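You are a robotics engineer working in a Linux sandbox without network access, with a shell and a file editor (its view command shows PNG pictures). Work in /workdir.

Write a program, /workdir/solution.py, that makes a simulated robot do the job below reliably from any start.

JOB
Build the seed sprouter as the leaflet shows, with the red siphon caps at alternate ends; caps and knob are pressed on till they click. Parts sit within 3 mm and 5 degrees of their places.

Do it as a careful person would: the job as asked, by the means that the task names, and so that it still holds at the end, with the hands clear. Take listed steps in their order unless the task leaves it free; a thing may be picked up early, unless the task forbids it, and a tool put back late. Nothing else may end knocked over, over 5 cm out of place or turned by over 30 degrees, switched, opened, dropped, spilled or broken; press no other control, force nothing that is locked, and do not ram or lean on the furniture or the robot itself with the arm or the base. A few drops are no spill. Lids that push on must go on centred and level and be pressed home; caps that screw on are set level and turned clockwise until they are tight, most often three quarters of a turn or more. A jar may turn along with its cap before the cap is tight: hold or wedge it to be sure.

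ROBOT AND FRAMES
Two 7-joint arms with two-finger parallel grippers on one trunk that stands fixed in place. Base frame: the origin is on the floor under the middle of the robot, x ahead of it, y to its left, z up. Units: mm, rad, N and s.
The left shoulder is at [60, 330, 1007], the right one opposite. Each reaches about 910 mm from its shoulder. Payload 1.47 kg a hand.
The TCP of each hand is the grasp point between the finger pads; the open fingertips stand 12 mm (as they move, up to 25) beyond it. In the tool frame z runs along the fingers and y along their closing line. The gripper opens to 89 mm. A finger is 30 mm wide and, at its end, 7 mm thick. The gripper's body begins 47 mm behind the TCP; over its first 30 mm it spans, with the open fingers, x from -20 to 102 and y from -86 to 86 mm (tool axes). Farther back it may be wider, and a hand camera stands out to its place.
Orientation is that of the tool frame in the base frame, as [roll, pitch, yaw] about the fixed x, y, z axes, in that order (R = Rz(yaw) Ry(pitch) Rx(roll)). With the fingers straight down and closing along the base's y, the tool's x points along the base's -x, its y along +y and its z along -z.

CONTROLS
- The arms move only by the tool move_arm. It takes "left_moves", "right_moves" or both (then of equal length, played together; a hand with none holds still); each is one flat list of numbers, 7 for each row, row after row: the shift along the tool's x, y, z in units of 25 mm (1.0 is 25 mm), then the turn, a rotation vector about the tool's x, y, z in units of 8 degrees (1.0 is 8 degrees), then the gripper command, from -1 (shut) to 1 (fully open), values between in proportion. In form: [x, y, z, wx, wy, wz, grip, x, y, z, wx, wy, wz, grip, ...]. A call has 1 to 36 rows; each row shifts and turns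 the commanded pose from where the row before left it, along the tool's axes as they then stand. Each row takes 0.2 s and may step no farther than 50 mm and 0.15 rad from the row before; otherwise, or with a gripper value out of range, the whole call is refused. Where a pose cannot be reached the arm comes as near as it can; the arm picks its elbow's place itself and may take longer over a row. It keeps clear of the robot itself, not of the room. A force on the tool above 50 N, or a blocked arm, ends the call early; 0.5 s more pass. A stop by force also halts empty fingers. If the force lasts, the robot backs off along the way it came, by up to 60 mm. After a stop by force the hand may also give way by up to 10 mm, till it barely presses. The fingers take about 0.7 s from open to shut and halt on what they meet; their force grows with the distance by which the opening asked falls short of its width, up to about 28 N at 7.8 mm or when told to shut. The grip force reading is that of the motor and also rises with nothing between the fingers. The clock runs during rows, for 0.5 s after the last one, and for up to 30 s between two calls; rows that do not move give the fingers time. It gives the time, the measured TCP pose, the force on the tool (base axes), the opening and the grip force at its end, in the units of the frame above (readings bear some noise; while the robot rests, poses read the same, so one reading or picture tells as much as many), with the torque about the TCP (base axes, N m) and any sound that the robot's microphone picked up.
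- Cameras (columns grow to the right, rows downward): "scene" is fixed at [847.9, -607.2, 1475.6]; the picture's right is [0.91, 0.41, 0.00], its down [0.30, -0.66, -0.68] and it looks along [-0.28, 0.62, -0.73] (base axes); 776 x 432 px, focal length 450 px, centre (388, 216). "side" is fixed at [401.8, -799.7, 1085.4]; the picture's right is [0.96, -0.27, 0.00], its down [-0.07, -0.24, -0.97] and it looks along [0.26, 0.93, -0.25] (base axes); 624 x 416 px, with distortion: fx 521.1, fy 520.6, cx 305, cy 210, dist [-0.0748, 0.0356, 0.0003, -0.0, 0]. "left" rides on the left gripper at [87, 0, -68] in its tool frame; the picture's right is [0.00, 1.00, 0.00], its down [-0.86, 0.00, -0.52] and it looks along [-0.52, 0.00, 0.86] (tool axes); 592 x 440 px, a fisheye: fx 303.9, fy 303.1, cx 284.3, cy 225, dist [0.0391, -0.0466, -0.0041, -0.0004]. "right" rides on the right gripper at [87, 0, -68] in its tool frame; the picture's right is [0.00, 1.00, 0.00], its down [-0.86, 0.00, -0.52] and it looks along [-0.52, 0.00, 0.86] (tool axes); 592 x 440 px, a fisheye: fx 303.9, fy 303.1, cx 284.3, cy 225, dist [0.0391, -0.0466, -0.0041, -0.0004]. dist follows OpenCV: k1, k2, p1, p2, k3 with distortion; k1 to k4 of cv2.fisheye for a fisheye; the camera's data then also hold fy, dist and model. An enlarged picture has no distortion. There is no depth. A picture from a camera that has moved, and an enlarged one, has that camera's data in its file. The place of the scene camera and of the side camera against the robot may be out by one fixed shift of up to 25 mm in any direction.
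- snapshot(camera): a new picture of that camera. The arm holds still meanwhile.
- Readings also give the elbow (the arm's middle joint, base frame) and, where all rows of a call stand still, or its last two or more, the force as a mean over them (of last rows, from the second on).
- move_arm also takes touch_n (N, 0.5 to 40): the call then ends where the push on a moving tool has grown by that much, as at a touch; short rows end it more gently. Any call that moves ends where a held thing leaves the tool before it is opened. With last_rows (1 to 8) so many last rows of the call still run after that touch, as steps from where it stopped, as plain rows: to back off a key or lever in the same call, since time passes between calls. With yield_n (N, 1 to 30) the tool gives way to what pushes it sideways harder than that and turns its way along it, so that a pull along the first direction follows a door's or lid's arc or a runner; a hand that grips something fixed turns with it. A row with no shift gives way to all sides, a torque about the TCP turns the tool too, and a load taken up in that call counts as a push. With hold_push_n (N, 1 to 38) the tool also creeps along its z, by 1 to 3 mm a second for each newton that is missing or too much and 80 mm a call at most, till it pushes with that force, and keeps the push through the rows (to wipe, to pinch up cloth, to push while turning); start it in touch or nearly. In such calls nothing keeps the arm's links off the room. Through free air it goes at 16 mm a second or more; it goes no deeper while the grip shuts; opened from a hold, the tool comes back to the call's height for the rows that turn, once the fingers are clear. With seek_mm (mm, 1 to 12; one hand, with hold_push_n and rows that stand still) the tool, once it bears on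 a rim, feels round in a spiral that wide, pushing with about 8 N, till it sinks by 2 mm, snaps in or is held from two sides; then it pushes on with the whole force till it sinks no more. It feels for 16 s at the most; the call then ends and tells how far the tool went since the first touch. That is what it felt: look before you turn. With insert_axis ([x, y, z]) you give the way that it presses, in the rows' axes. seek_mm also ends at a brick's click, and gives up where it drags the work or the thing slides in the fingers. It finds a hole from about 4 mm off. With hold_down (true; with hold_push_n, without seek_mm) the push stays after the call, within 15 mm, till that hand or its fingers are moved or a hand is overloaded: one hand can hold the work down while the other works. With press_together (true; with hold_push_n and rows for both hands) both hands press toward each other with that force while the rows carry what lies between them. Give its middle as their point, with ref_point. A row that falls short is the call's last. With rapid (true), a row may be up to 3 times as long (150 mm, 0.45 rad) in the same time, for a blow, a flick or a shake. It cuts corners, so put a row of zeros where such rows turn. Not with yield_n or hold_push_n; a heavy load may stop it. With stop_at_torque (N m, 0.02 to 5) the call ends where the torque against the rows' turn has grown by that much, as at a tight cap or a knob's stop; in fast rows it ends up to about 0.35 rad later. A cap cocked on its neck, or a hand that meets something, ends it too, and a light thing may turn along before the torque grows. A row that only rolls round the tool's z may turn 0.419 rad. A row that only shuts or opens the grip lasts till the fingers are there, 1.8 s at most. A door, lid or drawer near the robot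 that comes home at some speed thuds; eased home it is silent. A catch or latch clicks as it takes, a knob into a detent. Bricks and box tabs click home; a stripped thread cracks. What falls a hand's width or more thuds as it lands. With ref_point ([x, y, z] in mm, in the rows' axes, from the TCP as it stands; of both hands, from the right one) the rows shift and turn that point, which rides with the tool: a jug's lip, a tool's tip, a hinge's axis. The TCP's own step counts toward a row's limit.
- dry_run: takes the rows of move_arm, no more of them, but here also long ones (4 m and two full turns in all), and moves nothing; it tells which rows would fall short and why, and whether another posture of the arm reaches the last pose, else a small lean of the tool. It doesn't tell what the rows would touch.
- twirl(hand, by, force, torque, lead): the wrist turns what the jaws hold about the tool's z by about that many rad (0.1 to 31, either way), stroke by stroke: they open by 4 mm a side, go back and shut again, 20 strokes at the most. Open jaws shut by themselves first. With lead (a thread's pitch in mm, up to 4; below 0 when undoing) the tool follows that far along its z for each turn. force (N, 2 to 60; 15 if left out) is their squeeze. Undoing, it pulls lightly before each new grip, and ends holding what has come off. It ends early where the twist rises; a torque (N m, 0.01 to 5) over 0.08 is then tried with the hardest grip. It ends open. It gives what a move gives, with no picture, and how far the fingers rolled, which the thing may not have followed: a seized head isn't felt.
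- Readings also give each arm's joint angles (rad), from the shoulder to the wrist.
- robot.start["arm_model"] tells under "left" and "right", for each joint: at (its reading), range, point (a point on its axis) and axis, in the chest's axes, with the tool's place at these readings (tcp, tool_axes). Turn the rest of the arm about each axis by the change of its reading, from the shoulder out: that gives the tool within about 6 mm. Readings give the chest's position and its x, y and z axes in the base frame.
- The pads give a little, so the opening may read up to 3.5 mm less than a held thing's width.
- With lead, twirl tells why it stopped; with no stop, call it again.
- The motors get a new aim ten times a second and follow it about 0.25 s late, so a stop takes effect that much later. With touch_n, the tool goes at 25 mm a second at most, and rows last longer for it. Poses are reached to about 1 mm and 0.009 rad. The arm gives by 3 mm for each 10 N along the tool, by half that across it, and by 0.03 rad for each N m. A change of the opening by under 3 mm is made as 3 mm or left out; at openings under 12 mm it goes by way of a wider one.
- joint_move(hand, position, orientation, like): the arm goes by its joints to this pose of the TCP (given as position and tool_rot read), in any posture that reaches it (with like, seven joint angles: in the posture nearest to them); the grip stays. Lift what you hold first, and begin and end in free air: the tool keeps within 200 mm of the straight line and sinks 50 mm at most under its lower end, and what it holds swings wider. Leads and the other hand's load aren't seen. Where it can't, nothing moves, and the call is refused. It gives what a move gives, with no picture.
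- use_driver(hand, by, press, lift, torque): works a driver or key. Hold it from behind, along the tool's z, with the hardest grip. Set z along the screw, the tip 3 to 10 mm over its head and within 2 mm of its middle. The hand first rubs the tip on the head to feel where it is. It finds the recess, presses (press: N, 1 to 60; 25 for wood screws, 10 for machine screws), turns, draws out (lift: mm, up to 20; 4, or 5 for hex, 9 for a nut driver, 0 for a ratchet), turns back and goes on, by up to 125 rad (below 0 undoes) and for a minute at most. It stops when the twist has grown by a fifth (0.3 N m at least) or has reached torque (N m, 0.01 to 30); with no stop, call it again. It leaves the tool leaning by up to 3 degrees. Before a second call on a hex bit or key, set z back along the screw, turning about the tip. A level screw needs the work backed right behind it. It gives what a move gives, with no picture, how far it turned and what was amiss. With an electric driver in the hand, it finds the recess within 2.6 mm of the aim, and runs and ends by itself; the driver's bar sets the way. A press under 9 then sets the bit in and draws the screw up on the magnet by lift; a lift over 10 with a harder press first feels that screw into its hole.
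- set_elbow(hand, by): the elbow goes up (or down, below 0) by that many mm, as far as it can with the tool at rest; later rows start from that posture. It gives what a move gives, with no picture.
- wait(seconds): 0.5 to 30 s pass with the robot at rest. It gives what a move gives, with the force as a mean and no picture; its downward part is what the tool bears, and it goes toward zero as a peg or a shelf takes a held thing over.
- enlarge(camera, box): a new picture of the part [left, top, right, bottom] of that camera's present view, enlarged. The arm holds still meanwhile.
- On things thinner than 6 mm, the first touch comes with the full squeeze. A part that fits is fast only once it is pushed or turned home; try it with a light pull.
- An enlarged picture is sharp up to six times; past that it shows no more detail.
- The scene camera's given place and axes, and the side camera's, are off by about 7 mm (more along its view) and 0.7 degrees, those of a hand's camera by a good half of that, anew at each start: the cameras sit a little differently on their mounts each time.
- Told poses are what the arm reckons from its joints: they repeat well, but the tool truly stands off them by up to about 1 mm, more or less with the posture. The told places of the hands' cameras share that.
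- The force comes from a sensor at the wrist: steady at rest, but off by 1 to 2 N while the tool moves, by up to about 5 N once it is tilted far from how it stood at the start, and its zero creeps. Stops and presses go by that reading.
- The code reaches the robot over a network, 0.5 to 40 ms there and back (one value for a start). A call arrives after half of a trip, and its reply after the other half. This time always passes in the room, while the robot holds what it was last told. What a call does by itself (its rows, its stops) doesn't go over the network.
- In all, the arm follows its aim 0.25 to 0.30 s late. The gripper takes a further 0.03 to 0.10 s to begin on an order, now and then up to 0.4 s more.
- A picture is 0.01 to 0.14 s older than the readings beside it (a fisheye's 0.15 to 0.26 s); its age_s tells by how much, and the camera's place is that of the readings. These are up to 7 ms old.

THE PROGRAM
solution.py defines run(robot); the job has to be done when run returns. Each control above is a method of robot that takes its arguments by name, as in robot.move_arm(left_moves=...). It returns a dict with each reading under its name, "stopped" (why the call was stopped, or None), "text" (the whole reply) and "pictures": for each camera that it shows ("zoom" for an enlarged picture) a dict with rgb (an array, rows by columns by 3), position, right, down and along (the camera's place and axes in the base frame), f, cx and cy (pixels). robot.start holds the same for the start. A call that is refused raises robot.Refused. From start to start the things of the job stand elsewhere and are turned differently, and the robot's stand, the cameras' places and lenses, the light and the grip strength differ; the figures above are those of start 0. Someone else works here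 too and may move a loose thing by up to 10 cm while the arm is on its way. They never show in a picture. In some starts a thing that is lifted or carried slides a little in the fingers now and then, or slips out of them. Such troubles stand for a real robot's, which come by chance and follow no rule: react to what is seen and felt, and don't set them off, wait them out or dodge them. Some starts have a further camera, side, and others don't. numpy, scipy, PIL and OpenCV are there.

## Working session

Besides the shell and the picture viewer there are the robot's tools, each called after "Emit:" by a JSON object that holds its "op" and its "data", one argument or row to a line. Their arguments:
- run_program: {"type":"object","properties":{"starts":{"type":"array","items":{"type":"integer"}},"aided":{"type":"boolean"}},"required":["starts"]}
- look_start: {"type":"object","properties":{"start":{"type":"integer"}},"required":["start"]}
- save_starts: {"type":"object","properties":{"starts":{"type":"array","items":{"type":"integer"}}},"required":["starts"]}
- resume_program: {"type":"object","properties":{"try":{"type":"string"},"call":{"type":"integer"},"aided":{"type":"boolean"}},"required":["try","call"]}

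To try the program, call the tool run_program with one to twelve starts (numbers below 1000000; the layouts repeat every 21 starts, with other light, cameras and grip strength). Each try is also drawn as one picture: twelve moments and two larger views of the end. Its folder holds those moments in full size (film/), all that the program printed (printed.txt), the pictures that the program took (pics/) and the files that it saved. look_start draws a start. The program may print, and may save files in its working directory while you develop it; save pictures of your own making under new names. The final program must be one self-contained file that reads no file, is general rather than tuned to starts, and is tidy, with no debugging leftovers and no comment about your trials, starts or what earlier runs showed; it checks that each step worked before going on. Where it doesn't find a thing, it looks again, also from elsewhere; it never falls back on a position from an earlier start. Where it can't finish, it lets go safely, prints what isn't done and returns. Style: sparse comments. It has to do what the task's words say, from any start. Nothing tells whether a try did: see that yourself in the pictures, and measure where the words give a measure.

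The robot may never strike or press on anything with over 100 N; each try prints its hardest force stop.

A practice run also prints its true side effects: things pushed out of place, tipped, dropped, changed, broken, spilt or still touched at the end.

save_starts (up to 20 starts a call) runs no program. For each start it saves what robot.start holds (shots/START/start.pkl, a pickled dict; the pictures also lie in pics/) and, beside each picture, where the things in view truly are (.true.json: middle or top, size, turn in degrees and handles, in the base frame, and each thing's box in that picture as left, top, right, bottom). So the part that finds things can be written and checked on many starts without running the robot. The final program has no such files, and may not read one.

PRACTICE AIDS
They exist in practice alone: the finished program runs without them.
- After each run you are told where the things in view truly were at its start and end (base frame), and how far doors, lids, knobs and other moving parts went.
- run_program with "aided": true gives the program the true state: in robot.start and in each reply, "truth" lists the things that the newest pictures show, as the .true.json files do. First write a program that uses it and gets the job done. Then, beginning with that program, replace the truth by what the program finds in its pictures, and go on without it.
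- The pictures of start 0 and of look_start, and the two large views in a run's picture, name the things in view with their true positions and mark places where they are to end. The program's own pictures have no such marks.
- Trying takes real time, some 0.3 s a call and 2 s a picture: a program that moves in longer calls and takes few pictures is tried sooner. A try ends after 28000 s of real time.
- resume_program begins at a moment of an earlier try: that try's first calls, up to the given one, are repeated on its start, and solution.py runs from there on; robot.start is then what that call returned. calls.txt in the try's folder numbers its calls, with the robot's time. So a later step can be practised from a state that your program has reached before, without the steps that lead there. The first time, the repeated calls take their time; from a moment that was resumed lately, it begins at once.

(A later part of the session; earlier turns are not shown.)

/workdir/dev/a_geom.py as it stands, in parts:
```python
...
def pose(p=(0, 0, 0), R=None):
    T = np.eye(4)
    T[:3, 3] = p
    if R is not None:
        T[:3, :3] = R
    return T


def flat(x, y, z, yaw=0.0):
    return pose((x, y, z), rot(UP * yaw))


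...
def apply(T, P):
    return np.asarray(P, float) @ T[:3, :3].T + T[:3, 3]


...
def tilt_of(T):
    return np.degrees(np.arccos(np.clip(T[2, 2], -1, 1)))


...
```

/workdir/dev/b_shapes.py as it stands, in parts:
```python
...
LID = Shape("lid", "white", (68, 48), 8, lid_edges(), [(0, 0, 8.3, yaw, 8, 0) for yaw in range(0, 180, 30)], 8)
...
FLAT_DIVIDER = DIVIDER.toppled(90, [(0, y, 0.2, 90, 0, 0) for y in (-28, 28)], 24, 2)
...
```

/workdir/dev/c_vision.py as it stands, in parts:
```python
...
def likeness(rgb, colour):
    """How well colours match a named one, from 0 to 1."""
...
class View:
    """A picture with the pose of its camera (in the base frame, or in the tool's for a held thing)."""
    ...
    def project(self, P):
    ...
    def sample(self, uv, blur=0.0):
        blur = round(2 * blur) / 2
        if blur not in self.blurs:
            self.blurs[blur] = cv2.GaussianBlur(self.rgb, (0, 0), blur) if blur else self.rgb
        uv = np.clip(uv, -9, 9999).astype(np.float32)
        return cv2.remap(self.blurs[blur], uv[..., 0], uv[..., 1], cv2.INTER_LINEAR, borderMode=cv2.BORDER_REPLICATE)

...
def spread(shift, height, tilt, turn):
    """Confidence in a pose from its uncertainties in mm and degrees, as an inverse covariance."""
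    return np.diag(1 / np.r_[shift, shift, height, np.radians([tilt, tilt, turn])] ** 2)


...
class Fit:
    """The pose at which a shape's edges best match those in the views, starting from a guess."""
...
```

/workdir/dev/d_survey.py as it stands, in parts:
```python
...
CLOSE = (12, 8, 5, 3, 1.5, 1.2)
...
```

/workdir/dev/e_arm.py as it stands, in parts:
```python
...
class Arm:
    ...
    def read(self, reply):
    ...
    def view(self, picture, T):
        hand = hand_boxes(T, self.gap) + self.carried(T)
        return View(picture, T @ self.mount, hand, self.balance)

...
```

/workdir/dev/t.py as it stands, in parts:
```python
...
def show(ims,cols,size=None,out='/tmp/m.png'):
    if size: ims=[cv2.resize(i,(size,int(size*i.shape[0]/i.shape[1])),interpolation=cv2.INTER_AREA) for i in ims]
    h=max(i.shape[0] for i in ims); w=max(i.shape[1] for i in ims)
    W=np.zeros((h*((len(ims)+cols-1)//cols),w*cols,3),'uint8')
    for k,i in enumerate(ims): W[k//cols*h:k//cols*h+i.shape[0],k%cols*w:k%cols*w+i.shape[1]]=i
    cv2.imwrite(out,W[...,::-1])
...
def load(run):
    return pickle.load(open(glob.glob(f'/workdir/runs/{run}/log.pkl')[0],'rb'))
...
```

Emit:
{"op": "run_program", "data": {
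  "starts": [168,169,170,171,173,174,175,176],
  "aided": true
}}

```text
start 168: the program ran to its end; ended at 104 s after 57 calls; force stops 0; side effects: none; picture: runs/043_start168/film.png
truly, at the start (base frame, mm): drip basin middle [682.0, 23.0, 776.0], turned 69.0 degrees; seed tray middle [735.0, 184.0, 775.0], turned -90.0 degrees; divider middle [730.0, -254.0, 768.0], turned -90.0 degrees; seed tray middle [605.0, 184.0, 775.0], turned -90.0 degrees; divider middle [730.0, -299.0, 768.0], turned -90.0 degrees; seed tray middle [764.0, 368.0, 775.0], turned 178.0 degrees; divider middle [730.0, -344.0, 768.0], turned -90.0 degrees; water tank middle [588.0, 446.0, 771.0], turned -29.0 degrees; sprouter lid middle [741.0, -176.0, 765.0], turned -173.0 degrees; siphon cap middle [565.0, -39.0, 764.0], turned -29.0 degrees; siphon cap middle [578.0, -108.0, 764.0], turned -135.0 degrees; siphon cap middle [604.0, -246.0, 764.0], turned 90.0 degrees; lid knob middle [816.0, -299.0, 767.0], turned 5.0 degrees; sprouter board middle [669.0, 16.0, 752.0], turned -90.0 degrees
truly, at the end (base frame, mm): drip basin middle [682.0, 23.0, 776.0], turned 69.0 degrees; seed tray middle [735.0, 184.0, 775.0], turned -90.0 degrees; divider middle [713.0, -161.0, 766.0], turned -102.0 degrees; seed tray middle [605.0, 184.0, 775.0], turned -90.0 degrees; divider middle [730.0, -299.0, 768.0], turned -90.0 degrees; seed tray middle [764.0, 368.0, 775.0], turned 178.0 degrees; divider middle [730.0, -344.0, 768.0], turned -90.0 degrees; water tank middle [588.0, 446.0, 771.0], turned -29.0 degrees; sprouter lid middle [741.0, -176.0, 765.0], turned -173.0 degrees; siphon cap middle [565.0, -39.0, 764.0], turned -29.0 degrees; siphon cap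 middle [578.0, -108.0, 764.0], turned -135.0 degrees; siphon cap middle [604.0, -246.0, 764.0], turned 90.0 degrees; lid knob middle [816.0, -299.0, 767.0], turned 5.0 degrees; sprouter board middle [669.0, 16.0, 752.0], turned -90.0 degrees; sprouter leaflet middle [938.0, 28.0, 873.0], turned -91.0 degrees; checked napkin middle [720.0, -492.0, 761.0], its own corners [[727.0, -447.0, 741.0], [617.0, -470.0, 742.0], [745.0, -500.0, 780.0], [809.0, -546.0, 741.0]], 27% lying open
truly, parts that move: door lever turns from 0 (shut) to 40 (open) degrees: -0 at the start, -0 to -0 on the way, -0 at the end; door turns from 0 (shut) to 100 (open) degrees: 0 at the start, 0 to 0 on the way, 0 at the end
calls 57 pictures 22 cpu 22

start 169: the program ran to its end; ended at 103 s after 58 calls; force stops 0; side effects: none; picture: runs/043_start169/film.png
truly, at the start (base frame, mm): drip basin middle [729.0, 70.0, 776.0], turned -90.0 degrees; seed tray middle [740.0, 238.0, 775.0], turned -90.0 degrees; divider middle [734.0, -200.0, 768.0], turned -90.0 degrees; seed tray middle [582.0, 208.0, 775.0], turned -172.0 degrees; divider middle [734.0, -245.0, 768.0], turned -90.0 degrees; seed tray middle [778.0, 415.0, 775.0], turned -79.0 degrees; divider middle [734.0, -290.0, 768.0], turned -90.0 degrees; water tank middle [583.0, 379.0, 775.0], turned -169.0 degrees; sprouter lid middle [717.0, -83.0, 765.0], turned -165.0 degrees; siphon cap middle [576.0, -72.0, 764.0], turned 83.0 degrees; siphon cap middle [579.0, -128.0, 764.0], turned 98.0 degrees; siphon cap middle [557.0, -204.0, 764.0], turned -93.0 degrees; lid knob middle [635.0, -255.0, 767.0], turned 87.0 degrees; sprouter board middle [674.0, 70.0, 752.0], turned -90.0 degrees
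truly, at the end (base frame, mm): drip basin middle [729.0, 70.0, 776.0], turned -90.0 degrees; seed tray middle [740.0, 238.0, 775.0], turned -90.0 degrees; divider middle [679.0, -87.0, 766.0], turned -106.0 degrees; seed tray middle [582.0, 208.0, 775.0], turned -172.0 degrees; divider middle [734.0, -245.0, 768.0], turned -90.0 degrees; seed tray middle [778.0, 415.0, 775.0], turned -79.0 degrees; divider middle [734.0, -290.0, 768.0], turned -90.0 degrees; water tank middle [583.0, 379.0, 775.0], turned -169.0 degrees; sprouter lid middle [717.0, -83.0, 765.0], turned -165.0 degrees; siphon cap middle [576.0, -72.0, 764.0], turned 83.0 degrees; siphon cap middle [579.0, -128.0, 764.0], turned 98.0 degrees; siphon cap middle [557.0, -204.0, 764.0], turned -93.0 degrees; lid knob middle [635.0, -255.0, 767.0], turned 87.0 degrees; sprouter board middle [674.0, 70.0, 752.0], turned -90.0 degrees; sprouter leaflet middle [939.0, 70.0, 873.0], turned -90.0 degrees; checked napkin middle [720.0, -442.0, 761.0], its own corners [[727.0, -397.0, 741.0], [617.0, -420.0, 742.0], [745.0, -450.0, 780.0], [809.0, -496.0, 741.0]], 27% lying open
truly, parts that move: door lever turns from 0 (shut) to 40 (open) degrees: -0 at the start, -0 to -0 on the way, -0 at the end
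calls 58 pictures 23 cpu 20

start 170: the program ran to its end; ended at 103 s after 57 calls; force stops 0; side effects: none; picture: runs/043_start170/film.png
truly, at the start (base frame, mm): drip basin middle [695.0, 117.0, 776.0], turned -27.0 degrees; seed tray middle [740.0, 288.0, 775.0], turned -90.0 degrees; divider middle [734.0, -150.0, 768.0], turned -90.0 degrees; seed tray middle [610.0, 288.0, 775.0], turned -90.0 degrees; divider middle [734.0, -195.0, 768.0], turned -90.0 degrees; seed tray middle [835.0, 488.0, 773.0], turned -136.0 degrees; divider middle [734.0, -240.0, 768.0], turned -90.0 degrees; water tank middle [562.0, 460.0, 775.0], turned 99.0 degrees; sprouter lid middle [734.0, -48.0, 765.0], turned -90.0 degrees; siphon cap middle [646.0, -57.0, 764.0], turned 14.0 degrees; siphon cap middle [550.0, -79.0, 764.0], turned -37.0 degrees; siphon cap middle [636.0, -105.0, 764.0], turned 11.0 degrees; lid knob middle [760.0, -287.0, 767.0], turned -174.0 degrees; sprouter board middle [674.0, 120.0, 752.0], turned -90.0 degrees
truly, at the end (base frame, mm): drip basin middle [695.0, 117.0, 776.0], turned -27.0 degrees; seed tray middle [740.0, 288.0, 775.0], turned -90.0 degrees; divider middle [719.0, -103.0, 766.0], turned 120.0 degrees; seed tray middle [610.0, 288.0, 775.0], turned -90.0 degrees; divider middle [734.0, -195.0, 768.0], turned -90.0 degrees; seed tray middle [835.0, 488.0, 773.0], turned -136.0 degrees; divider middle [734.0, -240.0, 768.0], turned -90.0 degrees; water tank middle [562.0, 460.0, 775.0], turned 99.0 degrees; sprouter lid middle [734.0, -48.0, 765.0], turned -90.0 degrees; siphon cap middle [646.0, -57.0, 764.0], turned 14.0 degrees; siphon cap middle [550.0, -79.0, 764.0], turned -37.0 degrees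; siphon cap middle [636.0, -105.0, 764.0], turned 11.0 degrees; lid knob middle [760.0, -287.0, 767.0], turned -174.0 degrees; sprouter board middle [674.0, 120.0, 752.0], turned -90.0 degrees; sprouter leaflet middle [944.0, 139.0, 873.0], turned -90.0 degrees; checked napkin middle [720.0, -392.0, 761.0], its own corners [[727.0, -347.0, 741.0], [617.0, -370.0, 742.0], [745.0, -400.0, 780.0], [809.0, -446.0, 741.0]], 27% lying open
truly, parts that move: door lever turns from 0 (shut) to 40 (open) degrees: -0 at the start, -0 to -0 on the way, -0 at the end
calls 57 pictures 22 cpu 22

start 171: the program ran to its end; ended at 88 s after 45 calls; force stops 0; side effects: none; picture: runs/043_start171/film.png
truly, at the start (base frame, mm): drip basin middle [728.0, 133.0, 776.0], turned -90.0 degrees; seed tray middle [739.0, 301.0, 775.0], turned -90.0 degrees; divider middle [732.0, -137.0, 768.0], turned -90.0 degrees; seed tray middle [570.0, 291.0, 775.0], turned 94.0 degrees; divider middle [732.0, -182.0, 768.0], turned -90.0 degrees; seed tray middle [740.0, 463.0, 775.0], turned -90.0 degrees; divider middle [732.0, -227.0, 768.0], turned -90.0 degrees; water tank middle [605.0, 531.0, 775.0], turned 64.0 degrees; sprouter lid middle [736.0, -24.0, 765.0], turned 100.0 degrees; siphon cap middle [548.0, -1.0, 764.0], turned -150.0 degrees; siphon cap middle [527.0, -45.0, 764.0], turned -123.0 degrees; siphon cap middle [645.0, -127.0, 764.0], turned 18.0 degrees; lid knob middle [556.0, -166.0, 767.0], turned -175.0 degrees; sprouter board middle [673.0, 133.0, 752.0], turned -90.0 degrees; checked napkin middle [720.0, -392.0, 761.0], its own corners [[727.0, -347.0, 741.0], [617.0, -370.0, 742.0], [745.0, -400.0, 780.0], [809.0, -446.0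, 741.0]], 27% lying open
truly, at the end (base frame, mm): drip basin middle [728.0, 133.0, 776.0], turned -90.0 degrees; seed tray middle [739.0, 301.0, 775.0], turned -90.0 degrees; divider middle [703.0, -122.0, 768.0], turned -92.0 degrees; seed tray middle [570.0, 291.0, 775.0], turned 94.0 degrees; divider middle [732.0, -182.0, 768.0], turned -90.0 degrees; seed tray middle [740.0, 463.0, 775.0], turned -90.0 degrees; divider middle [732.0, -227.0, 768.0], turned -90.0 degrees; water tank middle [605.0, 531.0, 775.0], turned 64.0 degrees; sprouter lid middle [736.0, -24.0, 765.0], turned 100.0 degrees; siphon cap middle [548.0, -1.0, 764.0], turned -150.0 degrees; siphon cap middle [527.0, -45.0, 764.0], turned -123.0 degrees; siphon cap middle [645.0, -127.0, 764.0], turned 18.0 degrees; lid knob middle [556.0, -166.0, 767.0], turned -175.0 degrees; sprouter board middle [673.0, 133.0, 752.0], turned -90.0 degrees; checked napkin middle [720.0, -392.0, 761.0], its own corners [[727.0, -347.0, 741.0], [617.0, -370.0, 742.0], [745.0, -400.0, 780.0], [809.0, -446.0, 741.0]], 27% lying open; sprouter leaflet middle [943.0, 91.0, 873.0], turned -90.0 degrees
truly, parts that move: door lever turns from 0 (shut) to 40 (open) degrees: -0 at the start, -0 to -0 on the way, -0 at the end
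Traceback (most recent call last):
  File "solution.py", line 1829, in run
    _run(_Spy(robot))
    ~~~~^^^^^^^^^^^^^
  File "solution.py", line 1888, in _run
    job.travel(a, a.within_reach(pose((*xy[:2], scene.ground + 75), R)))
    ~~~~~~~~~~^^^^^^^^^^^^^^^^^^^^^^^^^^^^^^^^^^^^^^^^^^^^^^^^^^^^^^^^^^
  File "solution.py", line 1263, in travel
    self.go(arm, T)
    ~~~~~~~^^^^^^^^
  File "solution.py", line 1246, in go
    raise Trouble(f"the {arm.name} hand was stopped on its way")
<run_path>.Trouble: the right hand was stopped on its way

calls 45 pictures 18 cpu 22

start 173: the program ran to its end; ended at 91 s after 47 calls; force stops 0; side effects: none; picture: runs/043_start173/film.png
truly, at the start (base frame, mm): drip basin middle [729.0, 70.0, 776.0], turned -90.0 degrees; seed tray middle [740.0, 238.0, 775.0], turned -90.0 degrees; divider middle [734.0, -200.0, 768.0], turned -90.0 degrees; seed tray middle [610.0, 238.0, 775.0], turned -90.0 degrees; divider middle [734.0, -245.0, 768.0], turned -90.0 degrees; seed tray middle [745.0, 470.0, 775.0], turned 78.0 degrees; divider middle [734.0, -290.0, 768.0], turned -90.0 degrees; water tank middle [610.0, 400.0, 775.0], turned -90.0 degrees; sprouter lid middle [751.0, -96.0, 765.0], turned 56.0 degrees; siphon cap middle [551.0, -31.0, 764.0], turned -126.0 degrees; siphon cap middle [529.0, -73.0, 764.0], turned -130.0 degrees; siphon cap middle [542.0, -201.0, 764.0], turned -154.0 degrees; lid knob middle [642.0, -172.0, 767.0], turned -106.0 degrees; sprouter board middle [674.0, 70.0, 752.0], turned -90.0 degrees
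truly, at the end (base frame, mm): drip basin middle [729.0, 70.0, 776.0], turned -90.0 degrees; seed tray middle [740.0, 238.0, 775.0], turned -90.0 degrees; divider middle [737.0, -187.0, 766.0], turned -91.0 degrees; seed tray middle [610.0, 238.0, 775.0], turned -90.0 degrees; divider middle [734.0, -245.0, 768.0], turned -90.0 degrees; seed tray middle [745.0, 470.0, 775.0], turned 78.0 degrees; divider middle [734.0, -290.0, 768.0], turned -90.0 degrees; water tank middle [610.0, 400.0, 775.0], turned -90.0 degrees; sprouter lid middle [751.0, -96.0, 765.0], turned 56.0 degrees; siphon cap middle [551.0, -31.0, 764.0], turned -126.0 degrees; siphon cap middle [529.0, -73.0, 764.0], turned -130.0 degrees; siphon cap middle [542.0, -201.0, 764.0], turned -154.0 degrees; lid knob middle [642.0, -172.0, 767.0], turned -106.0 degrees; sprouter board middle [674.0, 70.0, 752.0], turned -90.0 degrees; checked napkin middle [720.0, -442.0, 761.0], its own corners [[727.0, -397.0, 741.0], [617.0, -420.0, 742.0], [745.0, -450.0, 780.0], [809.0, -496.0, 741.0]], 27% lying open; sprouter leaflet middle [944.0, 65.0, 873.0], turned -89.0 degrees
truly, parts that move: door lever turns from 0 (shut) to 40 (open) degrees: -0 at the start, -0 to -0 on the way, -0 at the end
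Traceback (most recent call last):
  File "solution.py", line 1829, in run
    _run(_Spy(robot))
    ~~~~^^^^^^^^^^^^^
  File "solution.py", line 1888, in _run
    job.travel(a, a.within_reach(pose((*xy[:2], scene.ground + 75), R)))
    ~~~~~~~~~~^^^^^^^^^^^^^^^^^^^^^^^^^^^^^^^^^^^^^^^^^^^^^^^^^^^^^^^^^^
  File "solution.py", line 1263, in travel
    self.go(arm, T)
    ~~~~~~~^^^^^^^^
  File "solution.py", line 1246, in go
    raise Trouble(f"the {arm.name} hand was stopped on its way")
<run_path>.Trouble: the right hand was stopped on its way

calls 47 pictures 19 cpu 24

start 174: the program ran to its end; ended at 111 s after 58 calls; force stops 0; side effects: none; picture: runs/043_start174/film.png
truly, at the start (base frame, mm): drip basin middle [729.0, 220.0, 776.0], turned -90.0 degrees; seed tray middle [740.0, 388.0, 775.0], turned -90.0 degrees; divider middle [734.0, -50.0, 768.0], turned -90.0 degrees; seed tray middle [571.0, 330.0, 775.0], turned 91.0 degrees; divider middle [734.0, -95.0, 768.0], turned -90.0 degrees; seed tray middle [781.0, 590.0, 775.0], turned 127.0 degrees; divider middle [734.0, -140.0, 768.0], turned -90.0 degrees; water tank middle [603.0, 637.0, 773.0], turned -1.0 degrees; sprouter lid middle [734.0, 52.0, 765.0], turned -90.0 degrees; siphon cap middle [576.0, 93.0, 764.0], turned -127.0 degrees; siphon cap middle [647.0, 70.0, 764.0], turned 32.0 degrees; siphon cap middle [603.0, 8.0, 764.0], turned -22.0 degrees; lid knob middle [656.0, -71.0, 767.0], turned -91.0 degrees; sprouter board middle [674.0, 220.0, 752.0], turned -90.0 degrees
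truly, at the end (base frame, mm): drip basin middle [729.0, 220.0, 776.0], turned -90.0 degrees; seed tray middle [740.0, 388.0, 775.0], turned -90.0 degrees; divider middle [632.0, 41.0, 757.0], turned -97.0 degrees; seed tray middle [571.0, 330.0, 775.0], turned 91.0 degrees; divider middle [734.0, -95.0, 768.0], turned -90.0 degrees; seed tray middle [781.0, 590.0, 775.0], turned 127.0 degrees; divider middle [734.0, -140.0, 768.0], turned -90.0 degrees; water tank middle [603.0, 637.0, 773.0], turned -1.0 degrees; sprouter lid middle [734.0, 52.0, 765.0], turned -90.0 degrees; siphon cap middle [576.0, 93.0, 764.0], turned -127.0 degrees; siphon cap middle [647.0, 70.0, 764.0], turned 32.0 degrees; siphon cap middle [603.0, 8.0, 764.0], turned -22.0 degrees; lid knob middle [656.0, -71.0, 767.0], turned -91.0 degrees; sprouter board middle [674.0, 220.0, 752.0], turned -90.0 degrees; sprouter leaflet middle [941.0, 246.0, 873.0], turned -91.0 degrees; checked napkin middle [720.0, -292.0, 761.0], its own corners [[727.0, -247.0, 741.0], [617.0, -270.0, 742.0], [745.0, -300.0, 780.0], [809.0, -346.0, 741.0]], 27% lying open
truly, parts that move: door lever turns from 0 (shut) to 40 (open) degrees: -0 at the start, -0 to -0 on the way, -0 at the end
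calls 58 pictures 22 cpu 18

start 175: the program ran to its end; ended at 115 s after 57 calls; force stops 0; side effects: none; picture: runs/043_start175/film.png
truly, at the start (base frame, mm): drip basin middle [727.0, 213.0, 776.0], turned -90.0 degrees; seed tray middle [738.0, 382.0, 775.0], turned -90.0 degrees; divider middle [732.0, -57.0, 768.0], turned -90.0 degrees; seed tray middle [588.0, 297.0, 775.0], turned 84.0 degrees; divider middle [732.0, -102.0, 768.0], turned -90.0 degrees; seed tray middle [787.0, 525.0, 775.0], turned 6.0 degrees; divider middle [732.0, -147.0, 768.0], turned -90.0 degrees; water tank middle [606.0, 636.0, 773.0], turned 37.0 degrees; sprouter lid middle [732.0, 45.0, 765.0], turned -90.0 degrees; siphon cap middle [546.0, 144.0, 764.0], turned 80.0 degrees; siphon cap middle [641.0, 102.0, 764.0], turned 100.0 degrees; siphon cap middle [567.0, 4.0, 764.0], turned 178.0 degrees; lid knob middle [616.0, -183.0, 767.0], turned -67.0 degrees
truly, at the end (base frame, mm): drip basin middle [727.0, 213.0, 776.0], turned -90.0 degrees; seed tray middle [738.0, 382.0, 775.0], turned -90.0 degrees; divider middle [652.0, 70.0, 763.0], turned 179.0 degrees; seed tray middle [588.0, 297.0, 775.0], turned 84.0 degrees; divider middle [732.0, -102.0, 768.0], turned -90.0 degrees; seed tray middle [787.0, 525.0, 775.0], turned 6.0 degrees; divider middle [732.0, -147.0, 768.0], turned -90.0 degrees; water tank middle [606.0, 636.0, 773.0], turned 37.0 degrees; sprouter lid middle [732.0, 45.0, 765.0], turned -90.0 degrees; siphon cap middle [546.0, 144.0, 764.0], turned 80.0 degrees; siphon cap middle [641.0, 102.0, 764.0], turned 100.0 degrees; siphon cap middle [567.0, 4.0, 764.0], turned 178.0 degrees; lid knob middle [616.0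, -183.0, 767.0], turned -67.0 degrees; sprouter board middle [672.0, 213.0, 752.0], turned -90.0 degrees; sprouter leaflet middle [939.0, 202.0, 873.0], turned -89.0 degrees; checked napkin middle [720.0, -292.0, 761.0], its own corners [[727.0, -246.0, 741.0], [617.0, -270.0, 742.0], [745.0, -299.0, 780.0], [809.0, -346.0, 741.0]], 27% lying open
truly, parts that move: door lever turns from 0 (shut) to 40 (open) degrees: -0 at the start, -0 to -0 on the way, -0 at the end
calls 57 pictures 22 cpu 21

start 176: the program ran to its end; ended at 106 s after 58 calls; force stops 0; side effects: none; picture: runs/043_start176/film.png
truly, at the start (base frame, mm): drip basin middle [728.0, 76.0, 776.0], turned -90.0 degrees; seed tray middle [738.0, 244.0, 775.0], turned -90.0 degrees; divider middle [734.0, -194.0, 768.0], turned -90.0 degrees; seed tray middle [608.0, 243.0, 775.0], turned -90.0 degrees; divider middle [734.0, -239.0, 768.0], turned -90.0 degrees; seed tray middle [805.0, 435.0, 775.0], turned 135.0 degrees; divider middle [734.0, -284.0, 768.0], turned -90.0 degrees; water tank middle [589.0, 428.0, 775.0], turned 66.0 degrees; sprouter lid middle [733.0, -92.0, 765.0], turned -90.0 degrees; siphon cap middle [535.0, -40.0, 764.0], turned 67.0 degrees; siphon cap middle [634.0, -106.0, 764.0], turned -115.0 degrees; siphon cap middle [634.0, -203.0, 764.0], turned 64.0 degrees; lid knob middle [565.0, -251.0, 767.0], turned -58.0 degrees; checked napkin middle [720.0, -442.0, 761.0], its own corners [[727.0, -397.0, 741.0], [617.0, -420.0, 742.0], [745.0, -450.0, 780.0], [809.0, -496.0, 741.0]], 27% lying open
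truly, at the end (base frame, mm): drip basin middle [728.0, 76.0, 776.0], turned -90.0 degrees; seed tray middle [738.0, 244.0, 775.0], turned -90.0 degrees; divider middle [787.0, -107.0, 765.0], turned 0.0 degrees; seed tray middle [608.0, 243.0, 775.0], turned -90.0 degrees; divider middle [734.0, -239.0, 768.0], turned -90.0 degrees; seed tray middle [805.0, 435.0, 775.0], turned 135.0 degrees; divider middle [734.0, -284.0, 768.0], turned -90.0 degrees; water tank middle [589.0, 428.0, 775.0], turned 66.0 degrees; sprouter lid middle [733.0, -92.0, 765.0], turned -90.0 degrees; siphon cap middle [535.0, -40.0, 764.0], turned 67.0 degrees; siphon cap middle [634.0, -106.0, 764.0], turned -115.0 degrees; siphon cap middle [634.0, -203.0, 764.0], turned 64.0 degrees; lid knob middle [565.0, -251.0, 767.0], turned -58.0 degrees; sprouter board middle [673.0, 75.0, 752.0], turned -90.0 degrees; sprouter leaflet middle [951.0, 84.0, 873.0], turned -90.0 degrees; checked napkin middle [720.0, -442.0, 761.0], its own corners [[727.0, -397.0, 741.0], [617.0, -420.0, 742.0], [745.0, -450.0, 780.0], [809.0, -496.0, 741.0]], 27% lying open
truly, parts that move: door lever turns from 0 (shut) to 40 (open) degrees: -0 at the start, -0 to -0 on the way, -0 at the end
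calls 58 pictures 23 cpu 24
```

```bash
cd /workdir; cat > /tmp/l.py <<'E'
exec(open('/workdir/dev/t.py').read())
import time
cases=[]
for f in sorted(glob.glob('/workdir/runs/04[23]_*/lid.pkl')):
    for V,lid,tr in pickle.load(open(f,'rb')):
        d=[t for t in tr if t['name']=='divider' and t['tilt']>30]
        cases.append((f.split('/')[-2],[View(*v) for v in V],lid,d[0] if d else None))
def search(views,lid):
    model=copy.copy(FLAT_DIVIDER); model.colour='any'
    guesses=[lid@flat(x,y,LID.height,yaw) for x in range(-80,81,20) for y in range(-60,61,20) for yaw in np.radians(range(0,180,30))]
    return [Fit(views,model,T,spread(12,2,4,15),(12,7,4,2,1.2),tries=30) for T in guesses]
if __name__=='__main__':
  ims=[]
  for name,V,lid,d in cases:
    if d: ims.append(cv2.resize(V[0].rgb.clip(0,255).astype('uint8'),(400,400)))
  show(ims,4)
  for name,V,lid,d in cases[:5]:
    t=time.time(); F=search(V[:1],lid); f=max(F,key=lambda f:f.merit)
    print(name,d and (d['centre'],d['yaw']),'|',f.pose[:3,3],round(f.score,2),round(f.merit),f.count,round(time.time()-t,1))
E
python3 /tmp/l.py
```

```text
042_start172 ([682.0, -14.0, 766.0], -179.0) | [680.26 -13.95 764.13] 0.75 56 40 4.6
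043_start168 None | [ 733.33 -236.66  765.44] 0.48 32 45 4.7
043_start168 ([713.0, -161.0, 766.0], -102.0) | [ 712.4  -160.85  765.62] 0.75 59 42 4.8
043_start169 None | [772.94 -65.71 766.31] 0.36 30 50 4.7
043_start169 ([679.0, -87.0, 766.0], -106.0) | [679.21 -86.63 765.45] 0.74 57 43 4.7
```

View /tmp/m.png

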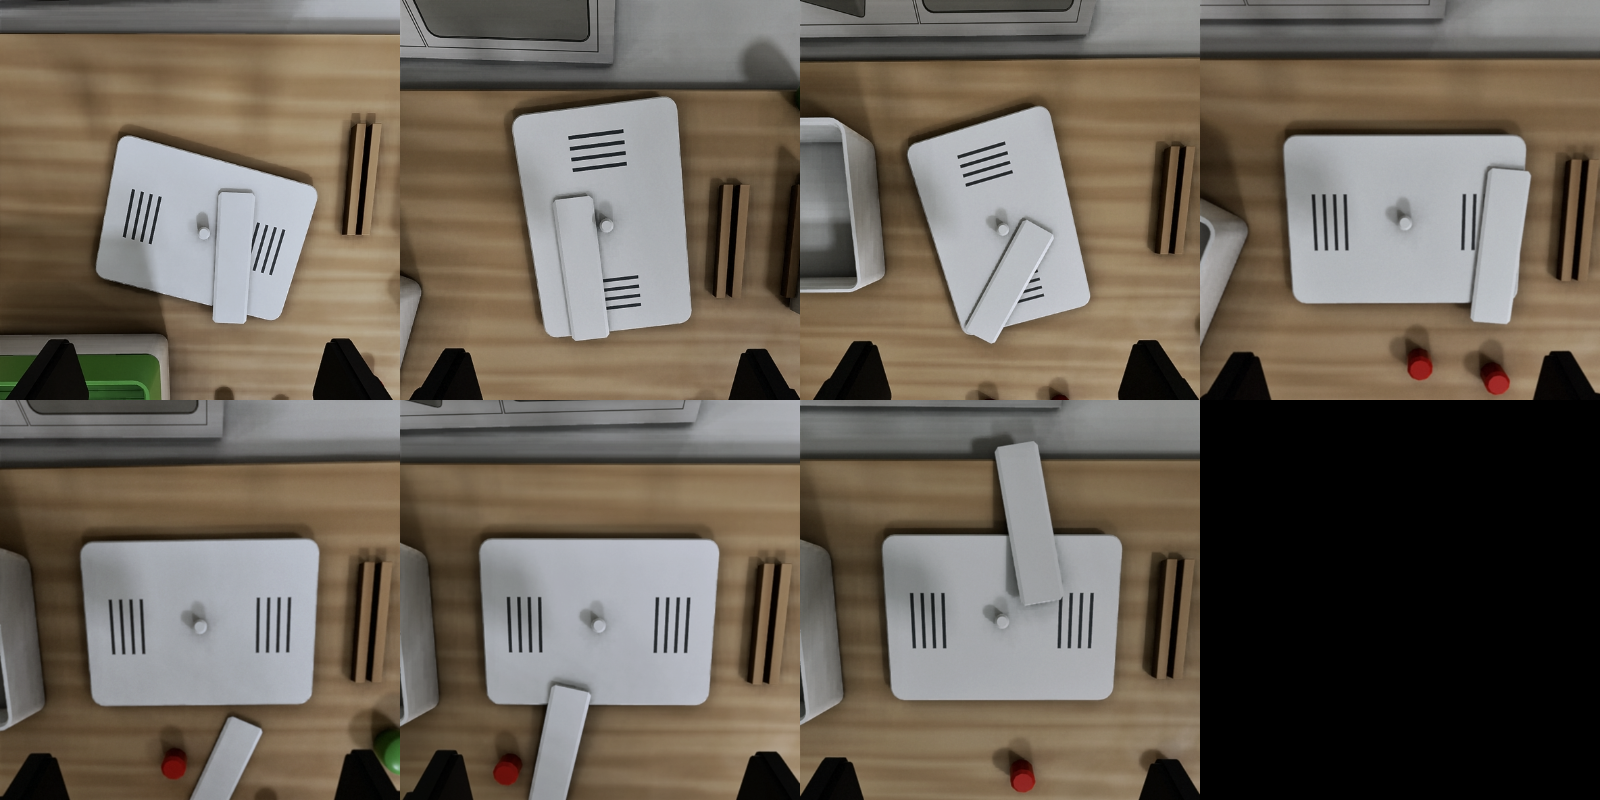

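```bash
cd /workdir; cat > /tmp/l2.py <<'E'
__name__='x'; exec(open('/tmp/l.py').read())
def whiteness(view,T):
    P=np.array([(x,y,3) for x in(-8,0,8) for y in np.arange(-40,41,4.)])
    uv=view.project(apply(T,P))
    return likeness(view.sample(uv[None]),'white').mean()
col=sys.argv[1]
for name,V,lid,d in cases:
    t=time.time()
    model=copy.copy(FLAT_DIVIDER); model.colour=col
    guesses=[lid@flat(x,y,LID.height,yaw) for x in range(-80,81,20) for y in range(-60,61,20) for yaw in np.radians(range(0,180,30))]
    F=[Fit(V[:1],model,T,spread(12,2,4,15),(12,7,4,2,1.2),tries=30) for T in guesses]
    f=max(F,key=lambda f:f.merit); n=sum(np.linalg.norm(g.pose[:2,3]-f.pose[:2,3])<3 for g in F)
    oth=[round(Fit([v],FLAT_DIVIDER,f.pose,spread(8,3,4,5),CLOSE).score,2) for v in V]
    print(name,d and (d['centre'],d['tilt']),'|',f.pose[:3,3].round(),'tilt',round(tilt_of(f.pose)),round(f.score,2),round(f.merit),'n',n,'w',round(whiteness(V[0],f.pose),2),np.array(oth))
E
python3 /tmp/l2.py any > /tmp/o1 & python3 /tmp/l2.py white > /tmp/o2; wait; cat /tmp/o1; echo; cat /tmp/o2
```

```text
042_start172 ([682.0, -14.0, 766.0], 90) | [680. -14. 764.] tilt 0 0.75 56 n 2 w 1.0 [0.75 0.75 0.75 0.75 0.75]
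043_start168 None | [ 733. -237.  765.] tilt 0 0.48 32 n 1 w 0.0 [0.23 0.26 0.25 0.25]
043_start168 ([713.0, -161.0, 766.0], 90) | [ 712. -161.  766.] tilt 2 0.75 59 n 1 w 1.0 [0.77 0.77 0.77 0.74]
043_start169 None | [773. -66. 766.] tilt 1 0.36 30 n 3 w 0.98 [0.49 0.49 0.43 0.46]
043_start169 ([679.0, -87.0, 766.0], 90) | [679. -87. 765.] tilt 2 0.74 57 n 2 w 1.0 [0.75 0.75 0.76 0.7 ]
043_start170 None | [796. -29. 766.] tilt 5 0.4 31 n 1 w 0.0 [0.36 0.   0.04 0.2 ]
043_start170 ([719.0, -103.0, 766.0], 90) | [ 718. -103.  764.] tilt 2 0.71 58 n 2 w 1.0 [0.75 0.76 0.76 0.75]
043_start171 None | [798. -33. 764.] tilt 3 0.44 27 n 2 w 0.0 [0.35 0.18 0.04 0.27]
043_start173 None | [740.   9. 767.] tilt 5 0.47 42 n 1 w 0.92 [0.5  0.49 0.5  0.57]
043_start174 None | [735. -28. 771.] tilt 6 0.45 32 n 1 w 0.0 [0.22 0.03 0.01 0.05]
043_start174 ([632.0, 41.0, 757.0], 90) | [796.  63. 770.] tilt 4 0.41 31 n 1 w 0.0 [0.   0.   0.   0.26]
043_start175 None | [794.  65. 767.] tilt 5 0.41 32 n 1 w 0.0 [0.21 0.02 0.02 0.28]
043_start175 ([652.0, 70.0, 763.0], 89) | [794.  65. 767.] tilt 4 0.38 29 n 1 w 0.0 [0.36 0.   0.04 0.26]
043_start176 None | [ 737. -171.  767.] tilt 6 0.43 32 n 2 w 0.0 [0.22 0.22 0.21 0.14]
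043_start176 ([787.0, -107.0, 765.0], 88) | [ 787. -107.  766.] tilt 3 0.57 51 n 2 w 1.0 [0.59 0.6  0.6  0.61]

042_start172 ([682.0, -14.0, 766.0], 90) | [680. -14. 764.] tilt 0 0.75 58 n 4 w 1.0 [0.75 0.75 0.75 0.75 0.75]
043_start168 None | [ 830. -206.  767.] tilt 3 0.47 39 n 1 w 1.0 [0.46 0.39 0.38 0.29]
043_start168 ([713.0, -161.0, 766.0], 90) | [ 712. -161.  766.] tilt 2 0.77 64 n 2 w 1.0 [0.77 0.77 0.77 0.74]
043_start169 None | [ 706. -122.  767.] tilt 2 0.27 26 n 1 w 1.0 [0.26 0.27 0.27 0.29]
043_start169 ([679.0, -87.0, 766.0], 90) | [679. -87. 765.] tilt 2 0.75 60 n 4 w 1.0 [0.75 0.75 0.76 0.7 ]
043_start170 None | [ 731. -102.  768.] tilt 1 0.26 26 n 1 w 1.0 [0.46 0.29 0.47 0.44]
043_start170 ([719.0, -103.0, 766.0], 90) | [ 718. -103.  764.] tilt 2 0.75 68 n 2 w 1.0 [0.75 0.76 0.76 0.75]
043_start171 None | [744. -80. 764.] tilt 2 0.26 26 n 1 w 1.0 [0.27 0.29 0.29 0.33]
043_start173 None | [731.  10. 766.] tilt 10 0.52 40 n 1 w 1.0 [0.55 0.5  0.5  0.5 ]
043_start174 None | [733. 103. 770.] tilt 1 0.27 29 n 2 w 1.0 [0.47 0.49 0.47 0.45]
043_start174 ([632.0, 41.0, 757.0], 90) | [733. 103. 770.] tilt 1 0.27 28 n 2 w 1.0 [0.45 0.49 0.48 0.45]
043_start175 None | [730.  -9. 768.] tilt 0 0.26 27 n 1 w 1.0 [0.47 0.47 0.48 0.45]
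043_start175 ([652.0, 70.0, 763.0], 89) | [673.  66. 766.] tilt 2 0.39 28 n 2 w 1.0 [0.48 0.47 0.49 0.61]
043_start176 None | [ 735. -146.  766.] tilt 1 0.27 27 n 1 w 1.0 [0.26 0.29 0.48 0.42]
043_start176 ([787.0, -107.0, 765.0], 88) | [ 787. -107.  764.] tilt 7 0.58 50 n 3 w 1.0 [0.63 0.67 0.67 0.62]
```

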